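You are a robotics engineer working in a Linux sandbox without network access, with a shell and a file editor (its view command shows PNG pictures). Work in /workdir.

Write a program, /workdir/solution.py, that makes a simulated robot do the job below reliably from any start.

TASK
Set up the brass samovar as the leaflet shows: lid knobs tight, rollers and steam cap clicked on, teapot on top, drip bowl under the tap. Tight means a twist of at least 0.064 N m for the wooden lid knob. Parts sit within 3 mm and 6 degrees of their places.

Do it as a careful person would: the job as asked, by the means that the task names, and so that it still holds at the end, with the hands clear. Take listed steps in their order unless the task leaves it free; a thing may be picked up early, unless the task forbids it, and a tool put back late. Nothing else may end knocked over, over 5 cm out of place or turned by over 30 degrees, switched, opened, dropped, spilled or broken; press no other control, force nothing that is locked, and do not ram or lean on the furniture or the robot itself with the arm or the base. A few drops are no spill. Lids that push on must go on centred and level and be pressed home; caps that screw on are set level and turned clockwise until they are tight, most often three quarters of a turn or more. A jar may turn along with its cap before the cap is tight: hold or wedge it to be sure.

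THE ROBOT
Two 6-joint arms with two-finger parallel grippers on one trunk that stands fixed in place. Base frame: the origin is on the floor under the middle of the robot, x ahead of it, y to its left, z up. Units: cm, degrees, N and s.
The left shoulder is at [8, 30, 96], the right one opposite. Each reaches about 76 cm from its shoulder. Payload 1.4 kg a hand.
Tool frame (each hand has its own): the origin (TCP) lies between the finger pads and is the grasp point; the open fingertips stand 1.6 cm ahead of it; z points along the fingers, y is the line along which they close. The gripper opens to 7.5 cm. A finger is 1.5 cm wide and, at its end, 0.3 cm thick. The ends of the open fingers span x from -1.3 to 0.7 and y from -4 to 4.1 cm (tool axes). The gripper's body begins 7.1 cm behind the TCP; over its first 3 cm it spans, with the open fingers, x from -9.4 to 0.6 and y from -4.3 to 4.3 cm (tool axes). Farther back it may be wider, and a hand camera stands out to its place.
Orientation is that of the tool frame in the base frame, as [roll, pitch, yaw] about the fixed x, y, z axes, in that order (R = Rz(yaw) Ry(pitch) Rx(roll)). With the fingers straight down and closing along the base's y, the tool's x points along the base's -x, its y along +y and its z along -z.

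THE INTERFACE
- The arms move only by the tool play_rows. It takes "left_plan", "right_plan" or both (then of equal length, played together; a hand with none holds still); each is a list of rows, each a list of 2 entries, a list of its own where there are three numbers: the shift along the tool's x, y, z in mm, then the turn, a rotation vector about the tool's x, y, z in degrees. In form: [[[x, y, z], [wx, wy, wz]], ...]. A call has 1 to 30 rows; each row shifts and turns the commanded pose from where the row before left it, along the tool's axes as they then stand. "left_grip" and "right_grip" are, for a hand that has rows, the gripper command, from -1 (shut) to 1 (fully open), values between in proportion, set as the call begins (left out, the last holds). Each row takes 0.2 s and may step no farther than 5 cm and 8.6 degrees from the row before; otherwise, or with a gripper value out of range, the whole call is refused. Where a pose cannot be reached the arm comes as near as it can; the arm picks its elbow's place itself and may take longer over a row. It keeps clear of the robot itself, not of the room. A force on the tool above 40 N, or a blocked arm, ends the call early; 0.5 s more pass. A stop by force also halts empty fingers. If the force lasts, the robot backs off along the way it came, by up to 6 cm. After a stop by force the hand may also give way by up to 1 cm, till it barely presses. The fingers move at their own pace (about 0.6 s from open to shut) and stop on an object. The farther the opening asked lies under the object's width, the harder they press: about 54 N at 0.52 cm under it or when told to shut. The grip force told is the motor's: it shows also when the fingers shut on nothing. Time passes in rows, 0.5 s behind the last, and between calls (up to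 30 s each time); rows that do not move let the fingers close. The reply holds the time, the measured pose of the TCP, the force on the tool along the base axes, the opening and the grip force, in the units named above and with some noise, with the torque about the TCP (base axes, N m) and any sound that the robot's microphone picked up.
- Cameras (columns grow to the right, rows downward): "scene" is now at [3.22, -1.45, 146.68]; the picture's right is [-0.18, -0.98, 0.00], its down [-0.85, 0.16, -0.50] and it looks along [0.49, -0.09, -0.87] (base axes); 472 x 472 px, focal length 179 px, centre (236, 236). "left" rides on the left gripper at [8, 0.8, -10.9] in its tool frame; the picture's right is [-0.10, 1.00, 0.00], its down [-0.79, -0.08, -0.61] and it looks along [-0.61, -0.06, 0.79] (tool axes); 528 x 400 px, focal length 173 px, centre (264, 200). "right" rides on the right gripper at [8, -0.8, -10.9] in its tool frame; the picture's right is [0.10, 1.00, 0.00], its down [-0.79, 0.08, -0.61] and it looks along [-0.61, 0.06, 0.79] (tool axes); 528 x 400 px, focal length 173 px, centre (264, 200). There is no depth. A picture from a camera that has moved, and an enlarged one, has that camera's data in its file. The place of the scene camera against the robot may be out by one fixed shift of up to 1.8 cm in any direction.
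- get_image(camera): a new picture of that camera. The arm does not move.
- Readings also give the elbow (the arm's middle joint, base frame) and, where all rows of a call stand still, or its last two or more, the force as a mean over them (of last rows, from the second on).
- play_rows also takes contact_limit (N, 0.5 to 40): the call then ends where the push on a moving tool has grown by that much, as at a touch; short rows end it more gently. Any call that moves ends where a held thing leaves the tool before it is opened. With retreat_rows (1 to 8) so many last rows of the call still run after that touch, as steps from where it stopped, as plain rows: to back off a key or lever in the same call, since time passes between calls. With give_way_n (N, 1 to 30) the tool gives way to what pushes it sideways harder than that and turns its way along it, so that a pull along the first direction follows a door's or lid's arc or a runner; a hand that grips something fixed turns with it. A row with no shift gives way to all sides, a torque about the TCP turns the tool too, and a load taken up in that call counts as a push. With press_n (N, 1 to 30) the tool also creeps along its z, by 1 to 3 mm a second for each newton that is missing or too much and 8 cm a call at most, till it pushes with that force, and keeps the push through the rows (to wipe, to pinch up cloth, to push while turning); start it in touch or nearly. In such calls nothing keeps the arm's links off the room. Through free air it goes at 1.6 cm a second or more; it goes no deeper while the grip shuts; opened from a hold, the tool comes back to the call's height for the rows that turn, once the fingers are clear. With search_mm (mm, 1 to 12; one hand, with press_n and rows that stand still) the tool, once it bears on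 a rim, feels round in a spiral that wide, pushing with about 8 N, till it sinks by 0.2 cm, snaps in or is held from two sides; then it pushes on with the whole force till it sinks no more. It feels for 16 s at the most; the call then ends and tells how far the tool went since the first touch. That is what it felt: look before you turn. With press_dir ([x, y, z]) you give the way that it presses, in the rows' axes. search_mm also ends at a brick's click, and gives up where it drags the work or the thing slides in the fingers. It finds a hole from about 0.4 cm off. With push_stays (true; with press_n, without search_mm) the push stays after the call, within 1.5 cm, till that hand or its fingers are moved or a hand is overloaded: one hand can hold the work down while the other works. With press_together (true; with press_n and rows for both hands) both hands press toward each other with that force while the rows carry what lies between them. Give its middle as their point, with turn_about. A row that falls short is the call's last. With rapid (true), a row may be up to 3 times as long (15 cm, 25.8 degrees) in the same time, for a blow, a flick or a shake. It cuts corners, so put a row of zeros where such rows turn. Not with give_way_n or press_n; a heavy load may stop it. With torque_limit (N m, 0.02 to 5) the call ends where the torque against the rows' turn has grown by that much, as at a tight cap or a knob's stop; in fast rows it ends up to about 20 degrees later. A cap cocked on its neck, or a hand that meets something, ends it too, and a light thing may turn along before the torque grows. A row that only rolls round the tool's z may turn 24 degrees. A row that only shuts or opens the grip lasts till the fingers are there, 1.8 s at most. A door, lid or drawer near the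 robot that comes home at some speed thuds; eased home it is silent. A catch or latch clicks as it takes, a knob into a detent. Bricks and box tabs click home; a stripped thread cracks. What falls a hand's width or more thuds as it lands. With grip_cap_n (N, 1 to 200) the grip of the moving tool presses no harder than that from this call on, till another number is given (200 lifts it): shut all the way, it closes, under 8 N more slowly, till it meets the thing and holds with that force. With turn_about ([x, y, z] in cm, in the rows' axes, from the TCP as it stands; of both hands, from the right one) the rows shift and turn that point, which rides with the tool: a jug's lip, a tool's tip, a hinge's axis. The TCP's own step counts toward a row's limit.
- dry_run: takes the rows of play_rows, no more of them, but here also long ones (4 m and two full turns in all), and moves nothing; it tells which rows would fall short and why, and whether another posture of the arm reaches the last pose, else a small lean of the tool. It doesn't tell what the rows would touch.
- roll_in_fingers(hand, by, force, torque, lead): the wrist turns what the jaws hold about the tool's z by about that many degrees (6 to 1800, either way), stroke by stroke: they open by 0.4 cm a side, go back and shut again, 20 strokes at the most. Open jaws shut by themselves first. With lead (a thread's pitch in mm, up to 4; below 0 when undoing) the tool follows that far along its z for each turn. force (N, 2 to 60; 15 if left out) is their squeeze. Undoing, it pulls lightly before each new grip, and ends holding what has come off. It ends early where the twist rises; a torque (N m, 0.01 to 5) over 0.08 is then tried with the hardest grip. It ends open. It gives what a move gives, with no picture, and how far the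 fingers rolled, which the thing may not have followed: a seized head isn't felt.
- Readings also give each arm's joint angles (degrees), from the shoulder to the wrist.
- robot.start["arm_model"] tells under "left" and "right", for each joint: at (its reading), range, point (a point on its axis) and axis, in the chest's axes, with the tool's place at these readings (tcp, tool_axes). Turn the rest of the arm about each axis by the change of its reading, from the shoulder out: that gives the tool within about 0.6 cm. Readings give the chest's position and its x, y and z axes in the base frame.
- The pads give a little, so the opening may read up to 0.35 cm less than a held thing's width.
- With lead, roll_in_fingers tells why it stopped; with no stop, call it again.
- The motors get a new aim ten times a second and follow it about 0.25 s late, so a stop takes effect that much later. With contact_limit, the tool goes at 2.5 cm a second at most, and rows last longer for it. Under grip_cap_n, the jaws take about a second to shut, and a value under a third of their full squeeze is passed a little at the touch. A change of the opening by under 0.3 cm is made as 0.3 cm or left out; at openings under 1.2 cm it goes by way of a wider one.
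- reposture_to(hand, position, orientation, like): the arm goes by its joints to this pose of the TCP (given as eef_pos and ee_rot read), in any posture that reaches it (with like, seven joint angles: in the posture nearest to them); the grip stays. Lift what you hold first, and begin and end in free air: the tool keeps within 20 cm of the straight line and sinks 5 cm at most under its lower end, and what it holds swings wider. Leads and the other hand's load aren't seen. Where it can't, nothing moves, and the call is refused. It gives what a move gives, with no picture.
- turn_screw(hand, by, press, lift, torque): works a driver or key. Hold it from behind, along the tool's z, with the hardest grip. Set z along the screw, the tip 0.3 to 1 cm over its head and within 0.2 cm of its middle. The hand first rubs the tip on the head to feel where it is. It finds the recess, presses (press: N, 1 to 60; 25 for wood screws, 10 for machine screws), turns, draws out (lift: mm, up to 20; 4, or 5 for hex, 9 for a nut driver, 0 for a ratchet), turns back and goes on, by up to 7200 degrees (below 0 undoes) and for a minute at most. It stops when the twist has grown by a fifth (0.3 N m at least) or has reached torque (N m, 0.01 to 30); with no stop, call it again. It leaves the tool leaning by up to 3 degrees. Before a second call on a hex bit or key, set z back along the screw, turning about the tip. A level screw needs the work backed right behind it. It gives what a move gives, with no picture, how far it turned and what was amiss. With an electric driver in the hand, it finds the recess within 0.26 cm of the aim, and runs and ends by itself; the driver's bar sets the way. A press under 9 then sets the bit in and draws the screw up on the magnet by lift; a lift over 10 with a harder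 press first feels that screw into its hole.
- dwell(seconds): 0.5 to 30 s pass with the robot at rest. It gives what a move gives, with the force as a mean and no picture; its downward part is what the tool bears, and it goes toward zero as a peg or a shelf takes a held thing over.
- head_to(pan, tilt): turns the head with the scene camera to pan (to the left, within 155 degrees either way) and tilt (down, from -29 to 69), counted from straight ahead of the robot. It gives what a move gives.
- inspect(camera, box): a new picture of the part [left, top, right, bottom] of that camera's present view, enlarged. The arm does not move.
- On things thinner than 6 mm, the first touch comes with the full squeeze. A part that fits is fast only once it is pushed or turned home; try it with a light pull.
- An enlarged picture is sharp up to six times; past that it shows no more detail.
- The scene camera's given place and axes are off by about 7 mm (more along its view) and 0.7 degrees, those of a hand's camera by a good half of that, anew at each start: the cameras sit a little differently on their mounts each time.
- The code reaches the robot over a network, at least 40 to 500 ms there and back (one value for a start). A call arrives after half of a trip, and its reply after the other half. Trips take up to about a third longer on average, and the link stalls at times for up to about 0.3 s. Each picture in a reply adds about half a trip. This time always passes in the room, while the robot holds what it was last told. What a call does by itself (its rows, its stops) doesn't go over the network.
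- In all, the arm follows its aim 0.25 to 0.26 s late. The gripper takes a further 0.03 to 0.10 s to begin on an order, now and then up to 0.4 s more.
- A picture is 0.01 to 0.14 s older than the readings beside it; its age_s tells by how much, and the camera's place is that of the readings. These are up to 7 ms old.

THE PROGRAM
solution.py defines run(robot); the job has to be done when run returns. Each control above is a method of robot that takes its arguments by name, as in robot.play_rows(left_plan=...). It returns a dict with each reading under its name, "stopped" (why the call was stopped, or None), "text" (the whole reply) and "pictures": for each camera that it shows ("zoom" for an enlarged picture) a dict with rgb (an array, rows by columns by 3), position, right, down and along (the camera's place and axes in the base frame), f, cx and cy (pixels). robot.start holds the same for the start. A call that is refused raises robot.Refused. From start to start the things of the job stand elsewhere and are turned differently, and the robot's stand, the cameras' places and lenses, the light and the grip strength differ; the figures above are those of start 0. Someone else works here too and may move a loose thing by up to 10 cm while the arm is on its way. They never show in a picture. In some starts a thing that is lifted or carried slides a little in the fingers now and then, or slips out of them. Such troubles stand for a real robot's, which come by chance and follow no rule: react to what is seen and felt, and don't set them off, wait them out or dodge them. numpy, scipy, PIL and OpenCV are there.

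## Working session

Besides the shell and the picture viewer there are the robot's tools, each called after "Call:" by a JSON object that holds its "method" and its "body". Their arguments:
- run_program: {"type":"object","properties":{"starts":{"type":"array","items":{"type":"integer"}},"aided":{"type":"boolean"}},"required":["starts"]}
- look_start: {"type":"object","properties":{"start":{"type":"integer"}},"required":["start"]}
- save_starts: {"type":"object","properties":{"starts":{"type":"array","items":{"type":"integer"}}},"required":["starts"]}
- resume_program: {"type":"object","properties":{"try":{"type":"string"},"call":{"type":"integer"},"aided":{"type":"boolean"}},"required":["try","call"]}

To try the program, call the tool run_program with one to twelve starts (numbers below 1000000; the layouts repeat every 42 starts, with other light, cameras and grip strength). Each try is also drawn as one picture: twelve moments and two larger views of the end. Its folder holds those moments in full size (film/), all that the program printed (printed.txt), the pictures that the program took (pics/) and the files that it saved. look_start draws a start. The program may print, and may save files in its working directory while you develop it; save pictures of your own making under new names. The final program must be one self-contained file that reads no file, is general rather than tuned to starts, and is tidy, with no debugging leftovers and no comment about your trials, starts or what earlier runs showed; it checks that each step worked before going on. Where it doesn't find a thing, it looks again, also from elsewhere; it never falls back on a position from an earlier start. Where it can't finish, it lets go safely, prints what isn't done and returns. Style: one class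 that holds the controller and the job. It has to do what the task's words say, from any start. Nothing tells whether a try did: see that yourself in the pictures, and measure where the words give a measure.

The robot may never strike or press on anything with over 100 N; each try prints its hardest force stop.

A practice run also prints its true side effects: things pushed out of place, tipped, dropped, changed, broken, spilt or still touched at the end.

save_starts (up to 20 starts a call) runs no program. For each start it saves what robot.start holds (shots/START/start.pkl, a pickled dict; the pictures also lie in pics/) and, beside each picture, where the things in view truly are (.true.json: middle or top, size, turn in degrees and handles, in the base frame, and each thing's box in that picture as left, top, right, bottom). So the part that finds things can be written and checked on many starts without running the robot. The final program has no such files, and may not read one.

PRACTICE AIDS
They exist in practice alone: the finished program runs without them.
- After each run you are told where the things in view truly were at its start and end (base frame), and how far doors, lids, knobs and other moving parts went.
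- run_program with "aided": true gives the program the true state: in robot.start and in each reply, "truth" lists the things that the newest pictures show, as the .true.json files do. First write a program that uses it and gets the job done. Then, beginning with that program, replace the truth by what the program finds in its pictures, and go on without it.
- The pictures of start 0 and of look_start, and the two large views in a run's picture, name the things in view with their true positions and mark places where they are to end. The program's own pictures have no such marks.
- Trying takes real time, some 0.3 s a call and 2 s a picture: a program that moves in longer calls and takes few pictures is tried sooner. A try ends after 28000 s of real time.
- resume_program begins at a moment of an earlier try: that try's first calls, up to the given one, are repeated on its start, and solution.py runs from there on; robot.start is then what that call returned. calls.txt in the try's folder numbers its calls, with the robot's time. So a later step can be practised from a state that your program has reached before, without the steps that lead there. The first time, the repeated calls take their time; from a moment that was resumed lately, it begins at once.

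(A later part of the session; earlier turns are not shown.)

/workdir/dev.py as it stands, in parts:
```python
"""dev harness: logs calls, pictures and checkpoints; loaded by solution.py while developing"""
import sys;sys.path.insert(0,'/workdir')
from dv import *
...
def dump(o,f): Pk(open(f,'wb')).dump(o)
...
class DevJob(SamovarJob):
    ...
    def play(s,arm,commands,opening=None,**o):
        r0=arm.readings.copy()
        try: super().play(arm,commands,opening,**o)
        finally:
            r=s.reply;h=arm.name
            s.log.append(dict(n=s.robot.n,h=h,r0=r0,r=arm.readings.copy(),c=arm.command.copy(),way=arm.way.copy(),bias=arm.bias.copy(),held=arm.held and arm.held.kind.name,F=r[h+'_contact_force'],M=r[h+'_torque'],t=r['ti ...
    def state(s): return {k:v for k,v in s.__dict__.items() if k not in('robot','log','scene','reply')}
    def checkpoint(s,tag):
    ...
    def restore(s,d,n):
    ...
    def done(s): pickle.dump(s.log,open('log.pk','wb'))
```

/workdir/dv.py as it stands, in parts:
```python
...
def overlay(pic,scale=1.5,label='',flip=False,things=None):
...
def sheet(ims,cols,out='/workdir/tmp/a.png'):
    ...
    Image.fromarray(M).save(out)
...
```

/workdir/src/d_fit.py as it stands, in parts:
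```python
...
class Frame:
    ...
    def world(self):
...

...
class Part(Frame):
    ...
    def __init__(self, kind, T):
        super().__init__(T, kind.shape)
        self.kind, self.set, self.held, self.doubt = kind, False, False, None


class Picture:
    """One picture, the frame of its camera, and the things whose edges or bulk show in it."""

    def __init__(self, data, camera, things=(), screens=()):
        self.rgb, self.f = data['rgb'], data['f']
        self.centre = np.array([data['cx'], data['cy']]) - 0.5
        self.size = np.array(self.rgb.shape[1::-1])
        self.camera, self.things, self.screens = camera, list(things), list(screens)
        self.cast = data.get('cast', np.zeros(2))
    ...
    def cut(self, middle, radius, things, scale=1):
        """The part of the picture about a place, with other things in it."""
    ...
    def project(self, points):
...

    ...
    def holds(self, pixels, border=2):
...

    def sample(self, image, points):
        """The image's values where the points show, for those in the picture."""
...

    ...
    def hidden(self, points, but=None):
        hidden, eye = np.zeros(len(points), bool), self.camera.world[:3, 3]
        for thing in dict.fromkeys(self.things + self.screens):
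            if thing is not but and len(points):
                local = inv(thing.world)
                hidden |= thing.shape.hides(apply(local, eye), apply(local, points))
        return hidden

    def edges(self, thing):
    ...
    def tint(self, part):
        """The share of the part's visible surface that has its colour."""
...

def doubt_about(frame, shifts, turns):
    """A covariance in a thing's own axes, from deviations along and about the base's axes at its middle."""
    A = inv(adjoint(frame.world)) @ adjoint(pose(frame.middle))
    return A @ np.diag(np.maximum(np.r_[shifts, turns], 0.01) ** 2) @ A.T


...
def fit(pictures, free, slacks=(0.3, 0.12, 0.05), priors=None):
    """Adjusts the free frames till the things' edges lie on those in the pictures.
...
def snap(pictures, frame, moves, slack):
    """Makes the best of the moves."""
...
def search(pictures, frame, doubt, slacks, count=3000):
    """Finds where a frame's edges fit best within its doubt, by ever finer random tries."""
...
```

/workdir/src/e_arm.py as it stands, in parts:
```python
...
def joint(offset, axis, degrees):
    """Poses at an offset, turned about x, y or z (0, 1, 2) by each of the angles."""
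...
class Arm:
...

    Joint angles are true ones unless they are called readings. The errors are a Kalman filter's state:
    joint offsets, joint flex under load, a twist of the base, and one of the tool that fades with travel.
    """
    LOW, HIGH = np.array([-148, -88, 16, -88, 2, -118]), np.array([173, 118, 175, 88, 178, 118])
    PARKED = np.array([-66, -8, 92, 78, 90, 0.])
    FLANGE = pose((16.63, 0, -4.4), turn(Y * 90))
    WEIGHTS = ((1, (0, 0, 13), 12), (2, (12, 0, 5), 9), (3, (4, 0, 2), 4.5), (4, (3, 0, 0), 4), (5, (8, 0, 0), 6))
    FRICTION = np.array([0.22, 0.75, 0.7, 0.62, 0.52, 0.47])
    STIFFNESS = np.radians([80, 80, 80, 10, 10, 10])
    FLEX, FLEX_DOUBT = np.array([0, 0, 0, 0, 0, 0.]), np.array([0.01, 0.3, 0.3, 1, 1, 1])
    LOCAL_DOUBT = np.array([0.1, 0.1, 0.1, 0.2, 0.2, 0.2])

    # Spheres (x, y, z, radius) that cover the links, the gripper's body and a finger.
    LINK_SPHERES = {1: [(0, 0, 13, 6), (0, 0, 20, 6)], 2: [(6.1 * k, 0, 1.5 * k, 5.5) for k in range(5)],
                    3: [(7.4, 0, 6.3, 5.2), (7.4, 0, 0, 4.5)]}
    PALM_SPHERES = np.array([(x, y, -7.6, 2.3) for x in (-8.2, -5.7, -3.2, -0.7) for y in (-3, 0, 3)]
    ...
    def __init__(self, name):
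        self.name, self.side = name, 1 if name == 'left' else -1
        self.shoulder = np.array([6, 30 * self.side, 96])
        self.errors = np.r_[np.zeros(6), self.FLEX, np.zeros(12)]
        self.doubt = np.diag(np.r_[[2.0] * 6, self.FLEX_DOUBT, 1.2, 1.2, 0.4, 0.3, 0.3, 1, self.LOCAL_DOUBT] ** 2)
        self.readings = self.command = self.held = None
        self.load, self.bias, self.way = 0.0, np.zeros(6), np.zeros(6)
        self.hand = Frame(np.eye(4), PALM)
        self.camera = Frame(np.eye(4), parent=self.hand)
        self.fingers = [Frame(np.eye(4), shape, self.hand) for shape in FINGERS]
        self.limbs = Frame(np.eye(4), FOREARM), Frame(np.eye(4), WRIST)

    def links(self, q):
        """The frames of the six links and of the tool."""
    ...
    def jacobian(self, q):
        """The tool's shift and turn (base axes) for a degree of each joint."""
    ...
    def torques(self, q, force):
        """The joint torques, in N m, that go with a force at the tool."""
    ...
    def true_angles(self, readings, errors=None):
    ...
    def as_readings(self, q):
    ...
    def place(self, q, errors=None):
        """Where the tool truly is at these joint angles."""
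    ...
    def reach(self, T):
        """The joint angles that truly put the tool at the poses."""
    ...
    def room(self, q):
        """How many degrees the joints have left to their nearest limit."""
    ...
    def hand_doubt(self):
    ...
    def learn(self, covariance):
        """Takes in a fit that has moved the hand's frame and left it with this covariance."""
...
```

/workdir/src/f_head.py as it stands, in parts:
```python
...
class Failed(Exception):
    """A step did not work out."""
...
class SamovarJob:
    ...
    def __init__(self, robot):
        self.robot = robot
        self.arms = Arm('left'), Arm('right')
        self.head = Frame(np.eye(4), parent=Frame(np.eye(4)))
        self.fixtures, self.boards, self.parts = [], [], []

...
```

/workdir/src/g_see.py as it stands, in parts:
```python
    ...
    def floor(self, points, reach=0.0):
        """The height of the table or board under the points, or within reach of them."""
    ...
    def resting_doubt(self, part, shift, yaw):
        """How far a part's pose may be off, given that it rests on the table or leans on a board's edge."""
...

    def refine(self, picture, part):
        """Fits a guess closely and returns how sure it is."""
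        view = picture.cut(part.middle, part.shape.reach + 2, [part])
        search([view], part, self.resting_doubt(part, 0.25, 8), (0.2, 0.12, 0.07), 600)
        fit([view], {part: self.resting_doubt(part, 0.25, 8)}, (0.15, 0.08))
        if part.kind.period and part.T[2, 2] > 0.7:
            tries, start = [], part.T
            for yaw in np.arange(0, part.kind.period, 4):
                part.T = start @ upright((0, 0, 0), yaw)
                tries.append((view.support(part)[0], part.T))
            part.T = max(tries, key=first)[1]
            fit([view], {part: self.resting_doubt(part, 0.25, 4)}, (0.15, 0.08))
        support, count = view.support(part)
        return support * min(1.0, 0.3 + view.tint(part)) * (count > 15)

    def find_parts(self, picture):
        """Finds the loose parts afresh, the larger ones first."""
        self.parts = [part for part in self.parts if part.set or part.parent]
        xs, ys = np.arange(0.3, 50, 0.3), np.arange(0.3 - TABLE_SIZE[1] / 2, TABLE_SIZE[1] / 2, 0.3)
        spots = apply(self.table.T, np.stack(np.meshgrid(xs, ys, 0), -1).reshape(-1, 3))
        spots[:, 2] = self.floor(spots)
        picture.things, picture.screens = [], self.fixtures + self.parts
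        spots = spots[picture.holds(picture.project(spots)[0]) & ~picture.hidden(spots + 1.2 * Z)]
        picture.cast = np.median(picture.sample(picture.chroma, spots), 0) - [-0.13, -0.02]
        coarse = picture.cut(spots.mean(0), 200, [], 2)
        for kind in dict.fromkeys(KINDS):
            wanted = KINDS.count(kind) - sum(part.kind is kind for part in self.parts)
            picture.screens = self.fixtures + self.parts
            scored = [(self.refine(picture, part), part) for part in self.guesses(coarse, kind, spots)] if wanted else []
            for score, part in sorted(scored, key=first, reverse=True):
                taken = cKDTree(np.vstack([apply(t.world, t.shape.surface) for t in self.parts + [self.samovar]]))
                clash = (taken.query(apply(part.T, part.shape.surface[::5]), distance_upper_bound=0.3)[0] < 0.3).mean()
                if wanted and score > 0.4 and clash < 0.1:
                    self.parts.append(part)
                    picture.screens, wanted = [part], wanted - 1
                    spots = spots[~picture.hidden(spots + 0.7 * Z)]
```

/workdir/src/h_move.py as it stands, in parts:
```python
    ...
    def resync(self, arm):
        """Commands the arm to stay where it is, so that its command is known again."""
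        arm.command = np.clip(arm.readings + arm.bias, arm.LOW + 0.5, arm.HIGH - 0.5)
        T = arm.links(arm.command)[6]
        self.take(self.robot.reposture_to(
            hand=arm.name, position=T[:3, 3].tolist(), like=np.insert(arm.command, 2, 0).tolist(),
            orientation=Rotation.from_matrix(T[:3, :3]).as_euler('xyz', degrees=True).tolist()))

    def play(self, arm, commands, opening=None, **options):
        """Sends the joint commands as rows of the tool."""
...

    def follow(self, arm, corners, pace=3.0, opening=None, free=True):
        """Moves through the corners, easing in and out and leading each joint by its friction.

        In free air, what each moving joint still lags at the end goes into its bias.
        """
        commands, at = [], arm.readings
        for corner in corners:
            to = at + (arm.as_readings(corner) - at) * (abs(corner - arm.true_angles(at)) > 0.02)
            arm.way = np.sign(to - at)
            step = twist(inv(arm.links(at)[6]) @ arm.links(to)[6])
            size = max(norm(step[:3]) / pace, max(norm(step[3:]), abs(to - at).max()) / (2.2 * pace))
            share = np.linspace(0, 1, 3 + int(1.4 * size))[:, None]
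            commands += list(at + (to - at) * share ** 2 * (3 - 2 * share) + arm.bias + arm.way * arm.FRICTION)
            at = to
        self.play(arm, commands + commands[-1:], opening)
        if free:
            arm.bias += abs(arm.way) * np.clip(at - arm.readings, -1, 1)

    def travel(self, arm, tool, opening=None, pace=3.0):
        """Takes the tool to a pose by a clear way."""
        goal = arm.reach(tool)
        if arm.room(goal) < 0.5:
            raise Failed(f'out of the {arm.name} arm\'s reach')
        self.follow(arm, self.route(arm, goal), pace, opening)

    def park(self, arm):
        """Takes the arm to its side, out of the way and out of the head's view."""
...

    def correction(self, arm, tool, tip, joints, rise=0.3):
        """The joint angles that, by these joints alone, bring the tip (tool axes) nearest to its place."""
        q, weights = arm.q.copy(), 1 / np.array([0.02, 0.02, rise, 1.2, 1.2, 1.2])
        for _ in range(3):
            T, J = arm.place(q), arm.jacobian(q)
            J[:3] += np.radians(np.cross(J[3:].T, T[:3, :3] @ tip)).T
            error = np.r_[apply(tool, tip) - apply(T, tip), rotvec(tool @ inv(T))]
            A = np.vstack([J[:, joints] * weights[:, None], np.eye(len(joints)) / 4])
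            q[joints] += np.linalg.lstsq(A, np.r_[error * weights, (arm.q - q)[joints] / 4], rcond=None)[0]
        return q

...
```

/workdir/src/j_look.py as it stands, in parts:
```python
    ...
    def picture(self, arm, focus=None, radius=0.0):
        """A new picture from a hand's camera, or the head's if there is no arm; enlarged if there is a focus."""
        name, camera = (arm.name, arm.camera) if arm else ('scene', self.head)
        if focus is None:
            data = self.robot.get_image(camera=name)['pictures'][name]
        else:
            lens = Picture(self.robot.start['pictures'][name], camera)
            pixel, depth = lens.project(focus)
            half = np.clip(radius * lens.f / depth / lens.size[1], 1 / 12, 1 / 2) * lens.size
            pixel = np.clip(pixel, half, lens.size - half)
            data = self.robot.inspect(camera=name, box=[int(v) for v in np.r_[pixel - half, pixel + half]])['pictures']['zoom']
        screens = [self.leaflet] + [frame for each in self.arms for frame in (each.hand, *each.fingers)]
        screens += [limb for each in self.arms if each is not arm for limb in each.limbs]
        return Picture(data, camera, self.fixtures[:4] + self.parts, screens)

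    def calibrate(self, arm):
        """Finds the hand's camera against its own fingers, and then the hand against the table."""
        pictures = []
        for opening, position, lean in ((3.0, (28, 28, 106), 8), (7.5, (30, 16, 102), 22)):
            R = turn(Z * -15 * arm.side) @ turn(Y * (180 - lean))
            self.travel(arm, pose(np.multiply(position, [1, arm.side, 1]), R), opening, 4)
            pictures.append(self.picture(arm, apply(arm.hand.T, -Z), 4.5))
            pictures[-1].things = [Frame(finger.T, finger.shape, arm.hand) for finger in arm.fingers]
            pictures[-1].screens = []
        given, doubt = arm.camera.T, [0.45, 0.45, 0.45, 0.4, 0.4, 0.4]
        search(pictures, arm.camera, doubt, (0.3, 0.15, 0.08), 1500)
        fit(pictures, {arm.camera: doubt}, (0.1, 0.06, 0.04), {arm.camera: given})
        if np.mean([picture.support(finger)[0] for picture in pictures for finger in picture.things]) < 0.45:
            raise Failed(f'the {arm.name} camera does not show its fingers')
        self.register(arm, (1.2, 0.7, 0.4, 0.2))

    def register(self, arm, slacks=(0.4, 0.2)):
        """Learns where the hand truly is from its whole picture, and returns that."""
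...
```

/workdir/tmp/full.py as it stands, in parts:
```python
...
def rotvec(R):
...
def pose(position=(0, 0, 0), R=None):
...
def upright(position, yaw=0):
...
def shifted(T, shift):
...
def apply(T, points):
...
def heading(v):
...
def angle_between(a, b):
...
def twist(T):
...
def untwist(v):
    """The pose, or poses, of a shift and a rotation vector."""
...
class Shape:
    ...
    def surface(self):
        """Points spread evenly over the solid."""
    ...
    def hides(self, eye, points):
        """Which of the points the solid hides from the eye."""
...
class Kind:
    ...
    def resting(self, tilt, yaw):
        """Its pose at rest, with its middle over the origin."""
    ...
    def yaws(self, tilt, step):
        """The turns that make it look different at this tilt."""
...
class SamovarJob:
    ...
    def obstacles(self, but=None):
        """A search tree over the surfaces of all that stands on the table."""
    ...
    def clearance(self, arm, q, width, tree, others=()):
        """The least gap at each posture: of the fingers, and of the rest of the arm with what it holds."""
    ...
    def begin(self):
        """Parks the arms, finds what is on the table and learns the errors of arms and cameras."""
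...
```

```bash
cd /workdir
python3 - <<'E'
s=open('/workdir/src/e_arm.py').read()
s=s.replace("FRICTION = np.array([0.22, 0.75, 0.7, 0.62, 0.52, 0.47])","FRICTION = np.array([0.21, 0.7, 0.55, 0.5, 0.44, 0.36])")
open('/workdir/src/e_arm.py','w').write(s)
s=open('/workdir/src/h_move.py').read()
i=s.index('    def follow(');j=s.index('    def travel(')
s=s[:i]+'''    def follow(self, arm, corners, pace=3.0, opening=None, push=0.0, free=True):
        """Moves through the corners, easing in and out and leading each joint by its friction.

        The command also bears the load and, growing or fading on the way, a push downward in N.
        In free air, what each moving joint still lags at the end goes into its bias.
        """
        commands, at = [], arm.readings
        for corner in corners:
            to = at + (arm.as_readings(corner) - at) * (abs(corner - arm.true_angles(at)) > 0.03)
            way = np.sign(to - at)
            a, b = (q + arm.bias + arm.torques(q, Z * (arm.load - force)) / arm.STIFFNESS + way * arm.FRICTION
                    for q, force in ((at, arm.push), (to, push)))
            step = twist(inv(arm.links(a)[6]) @ arm.links(b)[6])
            size = max(norm(step[:3]) / pace, max(norm(step[3:]), abs(b - a).max()) / (2.2 * pace))
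            share = np.linspace(0, 1, 3 + int(1.4 * size))[:, None]
            commands += list(a + (b - a) * share ** 2 * (3 - 2 * share))
            at, arm.push = to, push
        self.play(arm, commands + commands[-1:], opening)
        if free and not push:
            lag = abs(way) * np.clip(at - arm.readings, -3, 3)
            arm.bias += lag - 0.6 * np.clip(lag, -0.7 * arm.FRICTION, 0.7 * arm.FRICTION)

'''+s[j:]
s=s.replace("        arm.command = np.clip(arm.readings + arm.bias, arm.LOW + 0.5, arm.HIGH - 0.5)\n","        arm.command, arm.push = np.clip(arm.readings + arm.bias, arm.LOW + 0.5, arm.HIGH - 0.5), 0.0\n")
i=s.index('    def correction(')
s=s[:i]+'''    def correction(self, arm, tool, tip, joints):
        """The joint angles that, by these joints alone, bring the tip (tool axes) nearest to its place."""
        q, weights = arm.q.copy(), 1 / np.array([0.02, 0.02, 0.02, 1.2, 1.2, 1.2])
        for _ in range(3):
            T, J = arm.place(q), arm.jacobian(q)
            J[:3] += np.radians(np.cross(J[3:].T, T[:3, :3] @ tip)).T
            error = np.r_[apply(tool, tip) - apply(T, tip), rotvec(tool @ inv(T))]
            q[joints] += np.linalg.lstsq(J[:, joints] * weights[:, None], error * weights, rcond=None)[0]
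        return q

    def settle(self, arm, tool, tip=Z, within=0.25):
        """Brings the tip (tool axes) near to its place by all joints."""
        for _ in range(3):
            if norm(apply(tool, tip) - apply(arm.hand.T, tip)) > within or norm(rotvec(tool @ inv(arm.hand.T))) > 1.3:
                self.follow(arm, [arm.reach(tool)], 1)

    def aim(self, arm, tool, tip, within):
        """Trims the wrist so that the shoulder alone will lower the tip to its place; returns the miss that is left.

        All joints stick and slip. The fewer of them move, the straighter the last millimetres are.
        """
        for tries_left in range(6, -1, -1):
            q = self.correction(arm, tool, tip, [1, 3, 4])
            q[1] = arm.q[1]
            misses = abs(q - arm.q) * norm(arm.jacobian(q)[:3], axis=0)
            if norm(misses) < within or not tries_left:
                return norm(misses)
            self.follow(arm, [np.where(misses > 0.6 * within, q, arm.q)], 1)

    def lower(self, arm, tool, tip, push=0.0):
        """Lowers the tip to the height of its place by the shoulder alone."""
        q = arm.q.copy()
        q[1] += (apply(tool, tip) - apply(arm.hand.T, tip))[2] / arm.jacobian(q)[2, 1]
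        self.follow(arm, [q], 0.5, push=push, free=False)
'''
open('/workdir/src/h_move.py','w').write(s)
s=open('/workdir/src/e_arm.py').read()
s=s.replace("self.load, self.bias, self.way = 0.0, np.zeros(6), np.zeros(6)","self.load, self.push, self.bias = 0.0, 0.0, np.zeros(6)")
open('/workdir/src/e_arm.py','w').write(s)
s=open('/workdir/dev.py').read()
s=s.replace("way=arm.way.copy(),","push=arm.push,")
open('/workdir/dev.py','w').write(s)
E
cat >> src/j_look.py <<'E'

    def viewpoint(self, arm, probes, rises, distances, avoid=None):
        """A clear pose of the tool whose camera sees the probes, from the side of the direction to avoid."""
        n, focus = 1500, probes.mean(0)
        rise, far, below = RANDOM.uniform(*rises, n), RANDOM.uniform(*distances, n), RANDOM.uniform(16, 34, n)
        azimuth = heading(focus - arm.shoulder) + RANDOM.uniform(-100, 100, n)
        sight = joint(focus, 2, azimuth) @ joint((0, 0, 0), 1, rise) @ pose(R=np.c_[Y, Z, X])
        cameras = sight @ joint((0, 0, 0), 2, RANDOM.uniform(-25, 25, n)) @ joint((0, 0, 0), 0, -below)
        cameras[:, :3, 3] -= far[:, None] * sight[:, :3, 2]
        tools = cameras @ inv(arm.camera.T)
        q = arm.reach(tools)
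        costs = far / 25 + norm(q - arm.q, axis=1) / 400
        if avoid is not None:
            costs += 2 * np.sin(np.radians(azimuth - heading(avoid) + 90)) ** 2
        good = np.flatnonzero(arm.room(q) > 6)
        good = good[np.argsort(costs[good])[:300]]
        if len(good):
            good = good[np.minimum(*self.clearance(arm, q[good], arm.width, self.obstacles(), [self.other(arm)])) > 1.9][:50]
        if not len(good):
            raise Failed(f'the {arm.name} hand finds no place to look from')
        other = self.other(arm)
        screens = [self.samovar, self.leaflet, other.hand, *other.fingers, *other.limbs]
        screens += [part for part in self.parts if part.set or norm(part.middle - focus) > 1]
        for k in good:
            costs[k] += 3 * hidden_by(screens, cameras[k, :3, 3], probes).mean()
        return tools[good[costs[good].argmin()]]

    def observe(self, pictures, free, slacks=(0.2, 0.1, 0.05), priors=None):
        """Fits the free things and the hands whose cameras took the pictures, and lets the arms learn from it."""
        arms = [arm for arm in self.arms if any(picture.camera is arm.camera for picture in pictures)]
        free = {**free, **{arm.hand: arm.hand_doubt() for arm in arms}}
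        if any(picture.camera is self.head for picture in pictures):
            free[self.head] = [0.02, 0.02, 0.02, 0.05, 0.05, 0.02]
        fitted = fit(pictures, free, slacks, priors)
        for arm in arms:
            arm.learn(fitted[arm.hand])
        return fitted

    def recognise(self, pictures, part):
        """Tries every way in which the part may rest near its place, keeps the best, and returns its score."""
        kind, middle = part.kind, part.middle
        spots = middle + 0.2 * (np.stack(np.mgrid[:15, :15, :1], -1).reshape(-1, 3) - [7, 7, 0])
        spots[:, 2] = self.floor(spots)
        views = [picture.cut(middle, kind.shape.reach + 2, [part], 2) for picture in pictures]
        starts = [part.T]
        for tilt in kind.rests:
            found = []
            for yaw in kind.yaws(tilt, 360 if kind is LID else 15):
                part.T = shifted(kind.resting(tilt, yaw), spots.mean(0))
                found.append((snap(views, part, untwist(np.c_[spots - spots.mean(0), 0 * spots]), 0.12), part.T))
            starts += [T for _, T in sorted(found, key=first, reverse=True)[:3]]
        found = []
        for part.T in starts:
            found.append((self.refine(pictures, part), part.T))
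        score, part.T = max(found, key=first)
        return score

    def examine(self, arm, part):
        """Takes a close look at a loose part from above."""
        self.travel(arm, self.viewpoint(arm, apply(part.T, part.shape.surface[::40]), (40, 60), (19, 25)), pace=4)
        self.register(arm)
        pictures = [self.picture(each, part.middle, part.shape.reach + 2) for each in (arm, None)]
        score = self.recognise(pictures[:1], part)
        if score < 0.45:
            raise Failed(f'the {part.kind.name} is not where it was')
        part.examined = True
        return pictures
E
python3 - <<'E'
s=open('/workdir/src/d_fit.py').read()
s=s.replace("self.kind, self.set, self.held, self.doubt = kind, False, False, None","self.kind, self.set, self.held, self.examined = kind, False, False, False")
s=s.replace('''        hidden, eye = np.zeros(len(points), bool), self.camera.world[:3, 3]
        for thing in dict.fromkeys(self.things + self.screens):
            if thing is not but and len(points):
                local = inv(thing.world)
                hidden |= thing.shape.hides(apply(local, eye), apply(local, points))
        return hidden
''','''        things = [thing for thing in dict.fromkeys(self.things + self.screens) if thing is not but]
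        return hidden_by(things, self.camera.world[:3, 3], points)
''')
s=s.replace('''class Picture:''','''def hidden_by(things, eye, points):
    hidden = np.zeros(len(points), bool)
    for thing in things if len(points) else []:
        local = inv(thing.world)
        hidden |= thing.shape.hides(apply(local, eye), apply(local, points))
    return hidden


class Picture:''')
open('/workdir/src/d_fit.py','w').write(s)
s=open('/workdir/src/g_see.py').read()
i=s.index('    def refine(');j=s.index('    def find_parts(')
s=s[:i]+'''    def refine(self, pictures, part):
        """Fits a guess closely and returns how sure it is."""
        views = [picture.cut(part.middle, part.shape.reach + 1.5, [part]) for picture in pictures]
        search(views, part, self.resting_doubt(part, 0.25, 8), (0.2, 0.12, 0.07), 600)
        fit(views, {part: self.resting_doubt(part, 0.25, 8)}, (0.15, 0.08))
        if part.kind.period and part.T[2, 2] > 0.7:
            tries, start = [], part.T
            for yaw in np.arange(0, part.kind.period, 4):
                part.T = start @ upright((0, 0, 0), yaw)
                tries.append((sum(view.support(part)[0] for view in views), part.T))
            part.T = max(tries, key=first)[1]
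            fit(views, {part: self.resting_doubt(part, 0.25, 4)}, (0.15, 0.08))
        return np.mean([view.score(part) for view in views])

'''+s[j:]
s=s.replace("self.refine(picture, part)","self.refine([picture], part)").replace("score > 0.4 and","score > 0.3 and")
open('/workdir/src/g_see.py','w').write(s)
s=open('/workdir/src/d_fit.py').read()
s=s.replace('''

def doubt_about''','''
    def score(self, part):
        """How sure it is, by edges and colour, that the part is there."""
        support, count = self.support(part)
        return support * min(1.0, 0.3 + self.tint(part)) * (count > 15)


def doubt_about''')
open('/workdir/src/d_fit.py','w').write(s)
s=open('/workdir/src/j_look.py').read()
s=s.replace('''        return Picture(data, camera, self.fixtures[:4] + self.parts, screens)''','''        picture = Picture(data, camera, self.fixtures[:4] + self.parts, screens)
        picture.cast = self.casts[name] + (0 if focus is None else 0)
        return picture''')
s=s.replace("self.casts[name] + (0 if focus is None else 0)","self.casts.get(name, picture.cast)")
s=s.replace('''        self.register(arm, (1.2, 0.7, 0.4, 0.2))
''','''        self.casts[arm.name] = self.colour_cast(self.register(arm, (1.2, 0.7, 0.4, 0.2)))
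''')
open('/workdir/src/j_look.py','w').write(s)
s=open('/workdir/src/g_see.py').read()
s=s.replace('''        xs, ys = np.arange(0.3, 50, 0.3), np.arange(0.3 - TABLE_SIZE[1] / 2, TABLE_SIZE[1] / 2, 0.3)
        spots = apply(self.table.T, np.stack(np.meshgrid(xs, ys, 0), -1).reshape(-1, 3))
        spots[:, 2] = self.floor(spots)
        picture.things, picture.screens = [], self.fixtures + self.parts
        spots = spots[picture.holds(picture.project(spots)[0]) & ~picture.hidden(spots + 1.2 * Z)]
        picture.cast = np.median(picture.sample(picture.chroma, spots), 0) - [-0.13, -0.02]
''','''        picture.things, picture.screens = [], self.fixtures + self.parts
        spots = self.spots(picture, 0.3)
        picture.cast = self.casts['scene'] = self.colour_cast(picture)
''')
s=s.replace('''    def find_parts(''','''    def spots(self, picture, step):
        """A grid of the places on the table where a part would show in the picture."""
        xs, ys = np.arange(0.3, 50, step), np.arange(0.3 - TABLE_SIZE[1] / 2, TABLE_SIZE[1] / 2, step)
        spots = apply(self.table.T, np.stack(np.meshgrid(xs, ys, 0), -1).reshape(-1, 3))
        spots[:, 2] = self.floor(spots)
        return spots[picture.holds(picture.project(spots)[0]) & ~picture.hidden(spots + 1.2 * Z)]

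    def colour_cast(self, picture):
        """How far the light and the camera shift the table's colour."""
        return np.median(picture.sample(picture.chroma, self.spots(picture, 2)), 0) - [-0.13, -0.02]

    def find_parts(''')
open('/workdir/src/g_see.py','w').write(s)
s=open('/workdir/src/f_head.py').read()
s=s.replace("self.fixtures, self.boards, self.parts = [], [], []","self.fixtures, self.boards, self.parts, self.casts = [], [], [], {}")
open('/workdir/src/f_head.py','w').write(s)
E
cat > solution.py <<'E'
import sys;sys.path.insert(0,'/workdir')
from dev import *
def run(robot):
    J=DevJob(robot)
    try:
        J.begin();J.checkpoint('begin');print(len(J.parts));ims=[];last=None
        for p in sorted(J.parts,key=lambda p:-p.middle[1]):
            arm=J.arms[int(p.middle[1]<J.samovar.T[1,3])];J.park(J.other(arm));T0=p.T.copy()
            try:
                J.travel(arm, J.viewpoint(arm, apply(p.T, p.shape.surface[::40]), (40, 60), (19, 25)), pace=4)
                w=J.register(arm);pics=[J.picture(each, p.middle, p.shape.reach + 2) for each in (arm, None)]
                dump((J.state(),J.parts.index(p),[(dict(rgb=q.rgb,f=q.f,cx=q.centre[0]+.5,cy=q.centre[1]+.5,cast=q.cast),q.camera,q.things,q.screens) for q in pics+[w]]),f'ex_{J.robot.n:03d}.pk')
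                t=time.time();sc=J.recognise(pics[:1],p)
                print(p.kind.name,round(sc,2),round(pics[1].score(p),2),'moved',p.middle-apply(T0,p.shape.middle),'tilt',round(angle_between(p.T[:3,2],Z)),round(angle_between(T0[:3,2],Z)),'at',p.middle,round(time.time()-t,1))
                ims.append(overlay(pics[0],.6,p.kind.name,True))
            except Failed as e: print(p.kind.name,e)
        sheet(ims,6,'ex.jpg')
    except Exception: traceback.print_exc(file=sys.stdout)
    J.done()
E
python3 -c "import dv"
```

```text
(no output)
```

Call:
{"method": "run_program", "body": {"starts": [0,1,18]}}

```text
start 0: the program ran to its end; ended at 122 s after 78 calls; force stops 0; side effects: none; picture: runs/011_start0/film.png
truly, at the start (base frame, cm): brass charcoal samovar middle [53.0, -8.0, 84.3], turned -90.0 degrees; brass ring lid middle [50.0, 13.3, 76.2], turned 20.0 degrees; brass tap key middle [62.8, 25.3, 77.0], turned -145.0 degrees; flue cap middle [53.9, -28.4, 76.2], turned 178.0 degrees; brass crown middle [42.7, -30.0, 78.0], turned 178.0 degrees; little blue teapot middle [46.1, -52.2, 77.5], turned -25.0 degrees; little teapot lid middle [37.2, -19.4, 75.9], turned -63.0 degrees; brass drip bowl middle [53.6, -36.2, 76.5], turned 178.0 degrees; wooden lid knob middle [54.7, 30.2, 76.2], turned 116.0 degrees; wooden handle roller middle [43.7, 24.7, 75.8], turned 90.0 degrees; wooden lid knob middle [35.8, 32.0, 75.2], turned -167.0 degrees; wooden handle roller middle [53.5, 24.7, 75.8], turned 90.0 degrees; small steam cap middle [50.0, -23.1, 75.7], turned 178.0 degrees; striped cutting board middle [48.5, 19.5, 75.3], turned 0.0 degrees; dark green enamel board middle [47.9, -34.8, 74.5], turned 178.0 degrees
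truly, at the end (base frame, cm): brass charcoal samovar middle [53.0, -8.0, 84.3], turned -90.0 degrees; brass ring lid middle [50.0, 13.3, 76.2], turned 20.0 degrees; brass tap key middle [62.8, 25.3, 77.0], turned -145.0 degrees; flue cap middle [53.9, -28.4, 76.2], turned 178.0 degrees; brass crown middle [42.7, -30.0, 78.0], turned 178.0 degrees; little blue teapot middle [46.1, -52.2, 77.5], turned -25.0 degrees; little teapot lid middle [37.2, -19.4, 75.9], turned -63.0 degrees; brass drip bowl middle [53.6, -36.2, 76.5], turned 178.0 degrees; wooden handle roller middle [43.7, 24.7, 75.8], turned 90.0 degrees; wooden lid knob middle [35.8, 32.0, 75.2], turned -167.0 degrees; wooden handle roller middle [53.5, 24.7, 75.8], turned 90.0 degrees; dark green enamel board middle [47.9, -34.8, 74.5], turned 178.0 degrees
truly, parts that move: noodle machine crank turns from 0 (shut) to 360 (open) degrees: 0 at the start, 0 to 0 on the way, 0 at the end
CK 29 begin t=57 cpu=16
12
lid knob 0.53 0.74 moved [-0.08 -0.06  0.08] tilt 1 0 at [36.59 29.68 75.28] 0.8
lid knob 0.43 0.43 moved [ 0.05 -0.04  0.05] tilt 0 0 at [55.56 27.72 76.24] 0.8
tap key 0.39 0.48 moved [-0.01 -0.03  0.09] tilt 0 1 at [63.62 22.76 77.14] 1.8
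handle roller 0.3 0.42 moved [ 0.19  0.23 -0.  ] tilt 91 90 at [44.51 22.36 75.8 ] 0.5
handle roller 0.35 0.49 moved [0.08 0.17 0.05] tilt 91 88 at [54.29 22.28 75.89] 0.5
ring lid 0.67 0.64 moved [-0.   -0.03  0.06] tilt 0 1 at [50.74 10.94 76.22] 0.9
teapot lid 0.85 0.9 moved [-0.24  0.08  0.4 ] tilt 18 18 at [ 37.48 -21.56  76.01] 0.2
steam cap 0.7 0.62 moved [ 0.03 -0.02 -0.03] tilt 0 0 at [ 50.31 -25.39  75.77] 0.7
flue cap 0.62 0.67 moved [-0.    0.13  0.02] tilt 0 1 at [ 54.22 -30.69  76.23] 0.3
crown 0.63 0.69 moved [-0.04 -0.03  0.1 ] tilt 0 0 at [ 42.9  -32.21  78.09] 0.2
drip bowl 0.65 0.6 moved [ 0.1  -0.03  0.06] tilt 0 0 at [ 53.85 -38.55  76.57] 0.3
teapot 0.69 0.47 moved [-0.07 -0.12  0.1 ] tilt 0 0 at [ 45.85 -54.56  77.48] 1.5

start 1: the program ran to its end; ended at 144 s after 75 calls; force stops 0; side effects: none; picture: runs/011_start1/film.png
truly, at the start (base frame, cm): brass charcoal samovar middle [51.8, -13.5, 84.3], turned -85.0 degrees; brass ring lid middle [49.2, 8.1, 76.2], turned 19.0 degrees; brass tap key middle [41.3, 30.1, 77.0], turned 11.0 degrees; flue cap middle [56.0, -30.3, 76.2], turned -52.0 degrees; brass crown middle [43.5, -38.9, 78.0], turned 180.0 degrees; little blue teapot middle [49.2, -53.7, 78.5], turned -7.0 degrees; little teapot lid middle [35.7, -15.2, 75.4], turned -11.0 degrees; brass drip bowl middle [57.1, -43.6, 76.5], turned -16.0 degrees; wooden lid knob middle [51.3, 31.6, 75.2], turned 145.0 degrees; wooden handle roller middle [43.0, 19.6, 75.8], turned 89.0 degrees; wooden lid knob middle [46.8, 26.8, 76.2], turned -56.0 degrees; wooden handle roller middle [52.8, 19.5, 75.8], turned 89.0 degrees; small steam cap middle [50.3, -28.7, 75.7], turned 180.0 degrees; striped cutting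 board middle [47.8, 14.3, 75.3], turned -1.0 degrees; dark green enamel board middle [48.5, -40.5, 74.5], turned 180.0 degrees
truly, at the end (base frame, cm): brass charcoal samovar middle [51.8, -13.5, 84.3], turned -85.0 degrees; brass ring lid middle [49.2, 8.1, 76.2], turned 19.0 degrees; brass tap key middle [41.3, 30.1, 77.0], turned 11.0 degrees; flue cap middle [56.0, -30.3, 76.2], turned -52.0 degrees; brass crown middle [43.5, -38.9, 78.0], turned 180.0 degrees; little blue teapot middle [49.2, -53.7, 78.5], turned -7.0 degrees; little teapot lid middle [35.7, -15.2, 75.4], turned -11.0 degrees; brass drip bowl middle [57.1, -43.6, 76.5], turned -16.0 degrees; wooden handle roller middle [43.0, 19.6, 75.8], turned 89.0 degrees; wooden lid knob middle [46.8, 26.8, 76.2], turned -56.0 degrees; wooden handle roller middle [52.8, 19.5, 75.8], turned 89.0 degrees; small steam cap middle [50.3, -28.7, 75.7], turned 180.0 degrees; dark green enamel board middle [48.5, -40.5, 74.5], turned 180.0 degrees
truly, parts that move: noodle machine crank turns from 0 (shut) to 360 (open) degrees: 0 at the start, 0 to 0 on the way, 0 at the end
CK 29 begin t=64 cpu=16
11
lid knob 0.66 0.59 moved [-0.15 -0.08  0.24] tilt 179 179 at [50.23 32.44 75.41] 0.8
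tap key 0.49 0.38 moved [-0.2  -0.02  0.12] tilt 1 1 at [40.12 30.94 77.21] 1.6
lid knob 0.4 0.55 moved [-0.    0.01  0.  ] tilt 1 0 at [45.71 27.67 76.26] 0.9
handle roller 0.45 0.16 moved [ 0.13  0.15 -0.2 ] tilt 90 91 at [42.08 20.33 75.73] 0.5
handle roller 0.54 0.32 moved [ 0.05  0.18 -0.05] tilt 89 91 at [51.85 20.31 75.84] 0.5
ring lid 0.67 0.5 moved [-0.07 -0.17  0.05] tilt 0 0 at [48.27  8.84 76.22] 0.8
teapot lid 0.89 0.92 moved [-0.04  0.    0.01] tilt 0 0 at [ 34.83 -14.37  75.39] 0.3
flue cap 0.67 0.62 moved [-0.01  0.    0.03] tilt 0 1 at [ 55.26 -29.47  76.27] 0.3
crown 0.7 0.43 moved [0.04 0.   0.07] tilt 0 0 at [ 42.7  -38.02  78.07] 0.2
drip bowl 0.59 0.51 moved [ 0.11 -0.18 -0.06] tilt 0 2 at [ 56.26 -42.71  76.56] 0.3
teapot 0.66 0.56 moved [-0.52  0.65  0.83] tilt 1 1 at [ 48.37 -52.92  78.4 ] 1.3

start 18: the program ran to its end; ended at 120 s after 78 calls; force stops 0; side effects: none; picture: runs/011_start18/film.png
truly, at the start (base frame, cm): brass charcoal samovar middle [49.9, -2.9, 84.3], turned -89.0 degrees; brass ring lid middle [45.0, 18.3, 76.2], turned 20.0 degrees; brass tap key middle [30.5, 38.2, 74.7], turned -132.0 degrees; flue cap middle [49.8, -23.1, 76.2], turned 178.0 degrees; brass crown middle [38.8, -27.7, 78.0], turned 178.0 degrees; little blue teapot middle [43.8, -47.8, 77.5], turned 152.0 degrees; little teapot lid middle [33.5, -12.0, 75.4], turned 106.0 degrees; brass drip bowl middle [49.4, -30.9, 76.5], turned 178.0 degrees; wooden lid knob middle [58.3, 34.7, 75.2], turned 92.0 degrees; wooden handle roller middle [38.7, 29.7, 75.8], turned 90.0 degrees; wooden lid knob middle [55.3, 34.8, 75.0], turned 78.0 degrees; wooden handle roller middle [48.5, 29.7, 75.8], turned 90.0 degrees; small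 steam cap middle [46.0, -17.8, 75.7], turned 178.0 degrees; striped cutting board middle [43.5, 24.5, 75.3], turned 0.0 degrees; dark green enamel board middle [43.7, -29.5, 74.5], turned 178.0 degrees
truly, at the end (base frame, cm): brass charcoal samovar middle [49.9, -2.9, 84.3], turned -89.0 degrees; brass ring lid middle [45.0, 18.3, 76.2], turned 20.0 degrees; brass tap key middle [30.5, 38.2, 74.7], turned -132.0 degrees; flue cap middle [49.8, -23.1, 76.2], turned 178.0 degrees; brass crown middle [38.8, -27.7, 78.0], turned 178.0 degrees; little blue teapot middle [43.8, -47.8, 77.5], turned 152.0 degrees; little teapot lid middle [33.5, -12.0, 75.4], turned 106.0 degrees; brass drip bowl middle [49.4, -30.9, 76.5], turned 178.0 degrees; wooden lid knob middle [58.3, 34.7, 75.2], turned 92.0 degrees; wooden handle roller middle [38.7, 29.7, 75.8], turned 90.0 degrees; wooden lid knob middle [55.3, 34.8, 75.0], turned 78.0 degrees; wooden handle roller middle [48.5, 29.7, 75.8], turned 90.0 degrees; small steam cap middle [46.0, -17.8, 75.7], turned 178.0 degrees; dark green enamel board middle [43.7, -29.5, 74.5], turned 178.0 degrees
truly, parts that move: noodle machine crank turns from 0 (shut) to 360 (open) degrees: 0 at the start, 0 to 0 on the way, 0 at the end
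CK 29 begin t=57 cpu=17
12
tap key 0.46 0.4 moved [-0.   -0.09 -0.12] tilt 108 97 at [31.14 38.72 74.52] 1.4
lid knob 0.6 0.39 moved [-0.07  0.    0.09] tilt 89 87 at [55.84 35.26 75.18] 0.9
lid knob 0.49 0.44 moved [ 0.03 -0.08  0.03] tilt 1 1 at [58.94 35.13 75.22] 1.3
handle roller 0.48 0.25 moved [ 0.08  0.13 -0.03] tilt 90 91 at [39.35 30.2  75.83] 0.5
handle roller 0.47 0.36 moved [0.13 0.27 0.06] tilt 91 93 at [49.1  30.15 75.94] 0.5
ring lid 0.66 0.49 moved [-0.06 -0.14  0.1 ] tilt 0 1 at [45.64 18.71 76.25] 0.8
teapot lid 0.87 0.63 moved [-0.04  0.12 -0.01] tilt 0 0 at [ 34.   -11.31  75.37] 0.3
steam cap 0.74 0.49 moved [-0.    0.04 -0.12] tilt 0 0 at [ 46.44 -17.17  75.66] 0.7
flue cap 0.61 0.5 moved [ 0.05  0.15 -0.03] tilt 0 1 at [ 50.39 -22.5   76.19] 0.3
crown 0.75 0.69 moved [ 0.   -0.03  0.04] tilt 0 0 at [ 39.21 -27.15  78.07] 0.2
drip bowl 0.55 0.65 moved [ 0.03 -0.03  0.07] tilt 0 0 at [ 49.9  -30.39  76.57] 0.2
teapot 0.66 0.35 moved [0.05 0.32 0.09] tilt 0 0 at [ 44.4  -47.05  77.45] 1.5
```

```bash
cd /workdir; rm -f tmp/a.png; python3 - <<'E'
from dv import *
sheet([np.array(Image.open(f'runs/011_start{s}/ex.jpg')) for s in (0,18)],1)
E
```

```text
(no output)
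```

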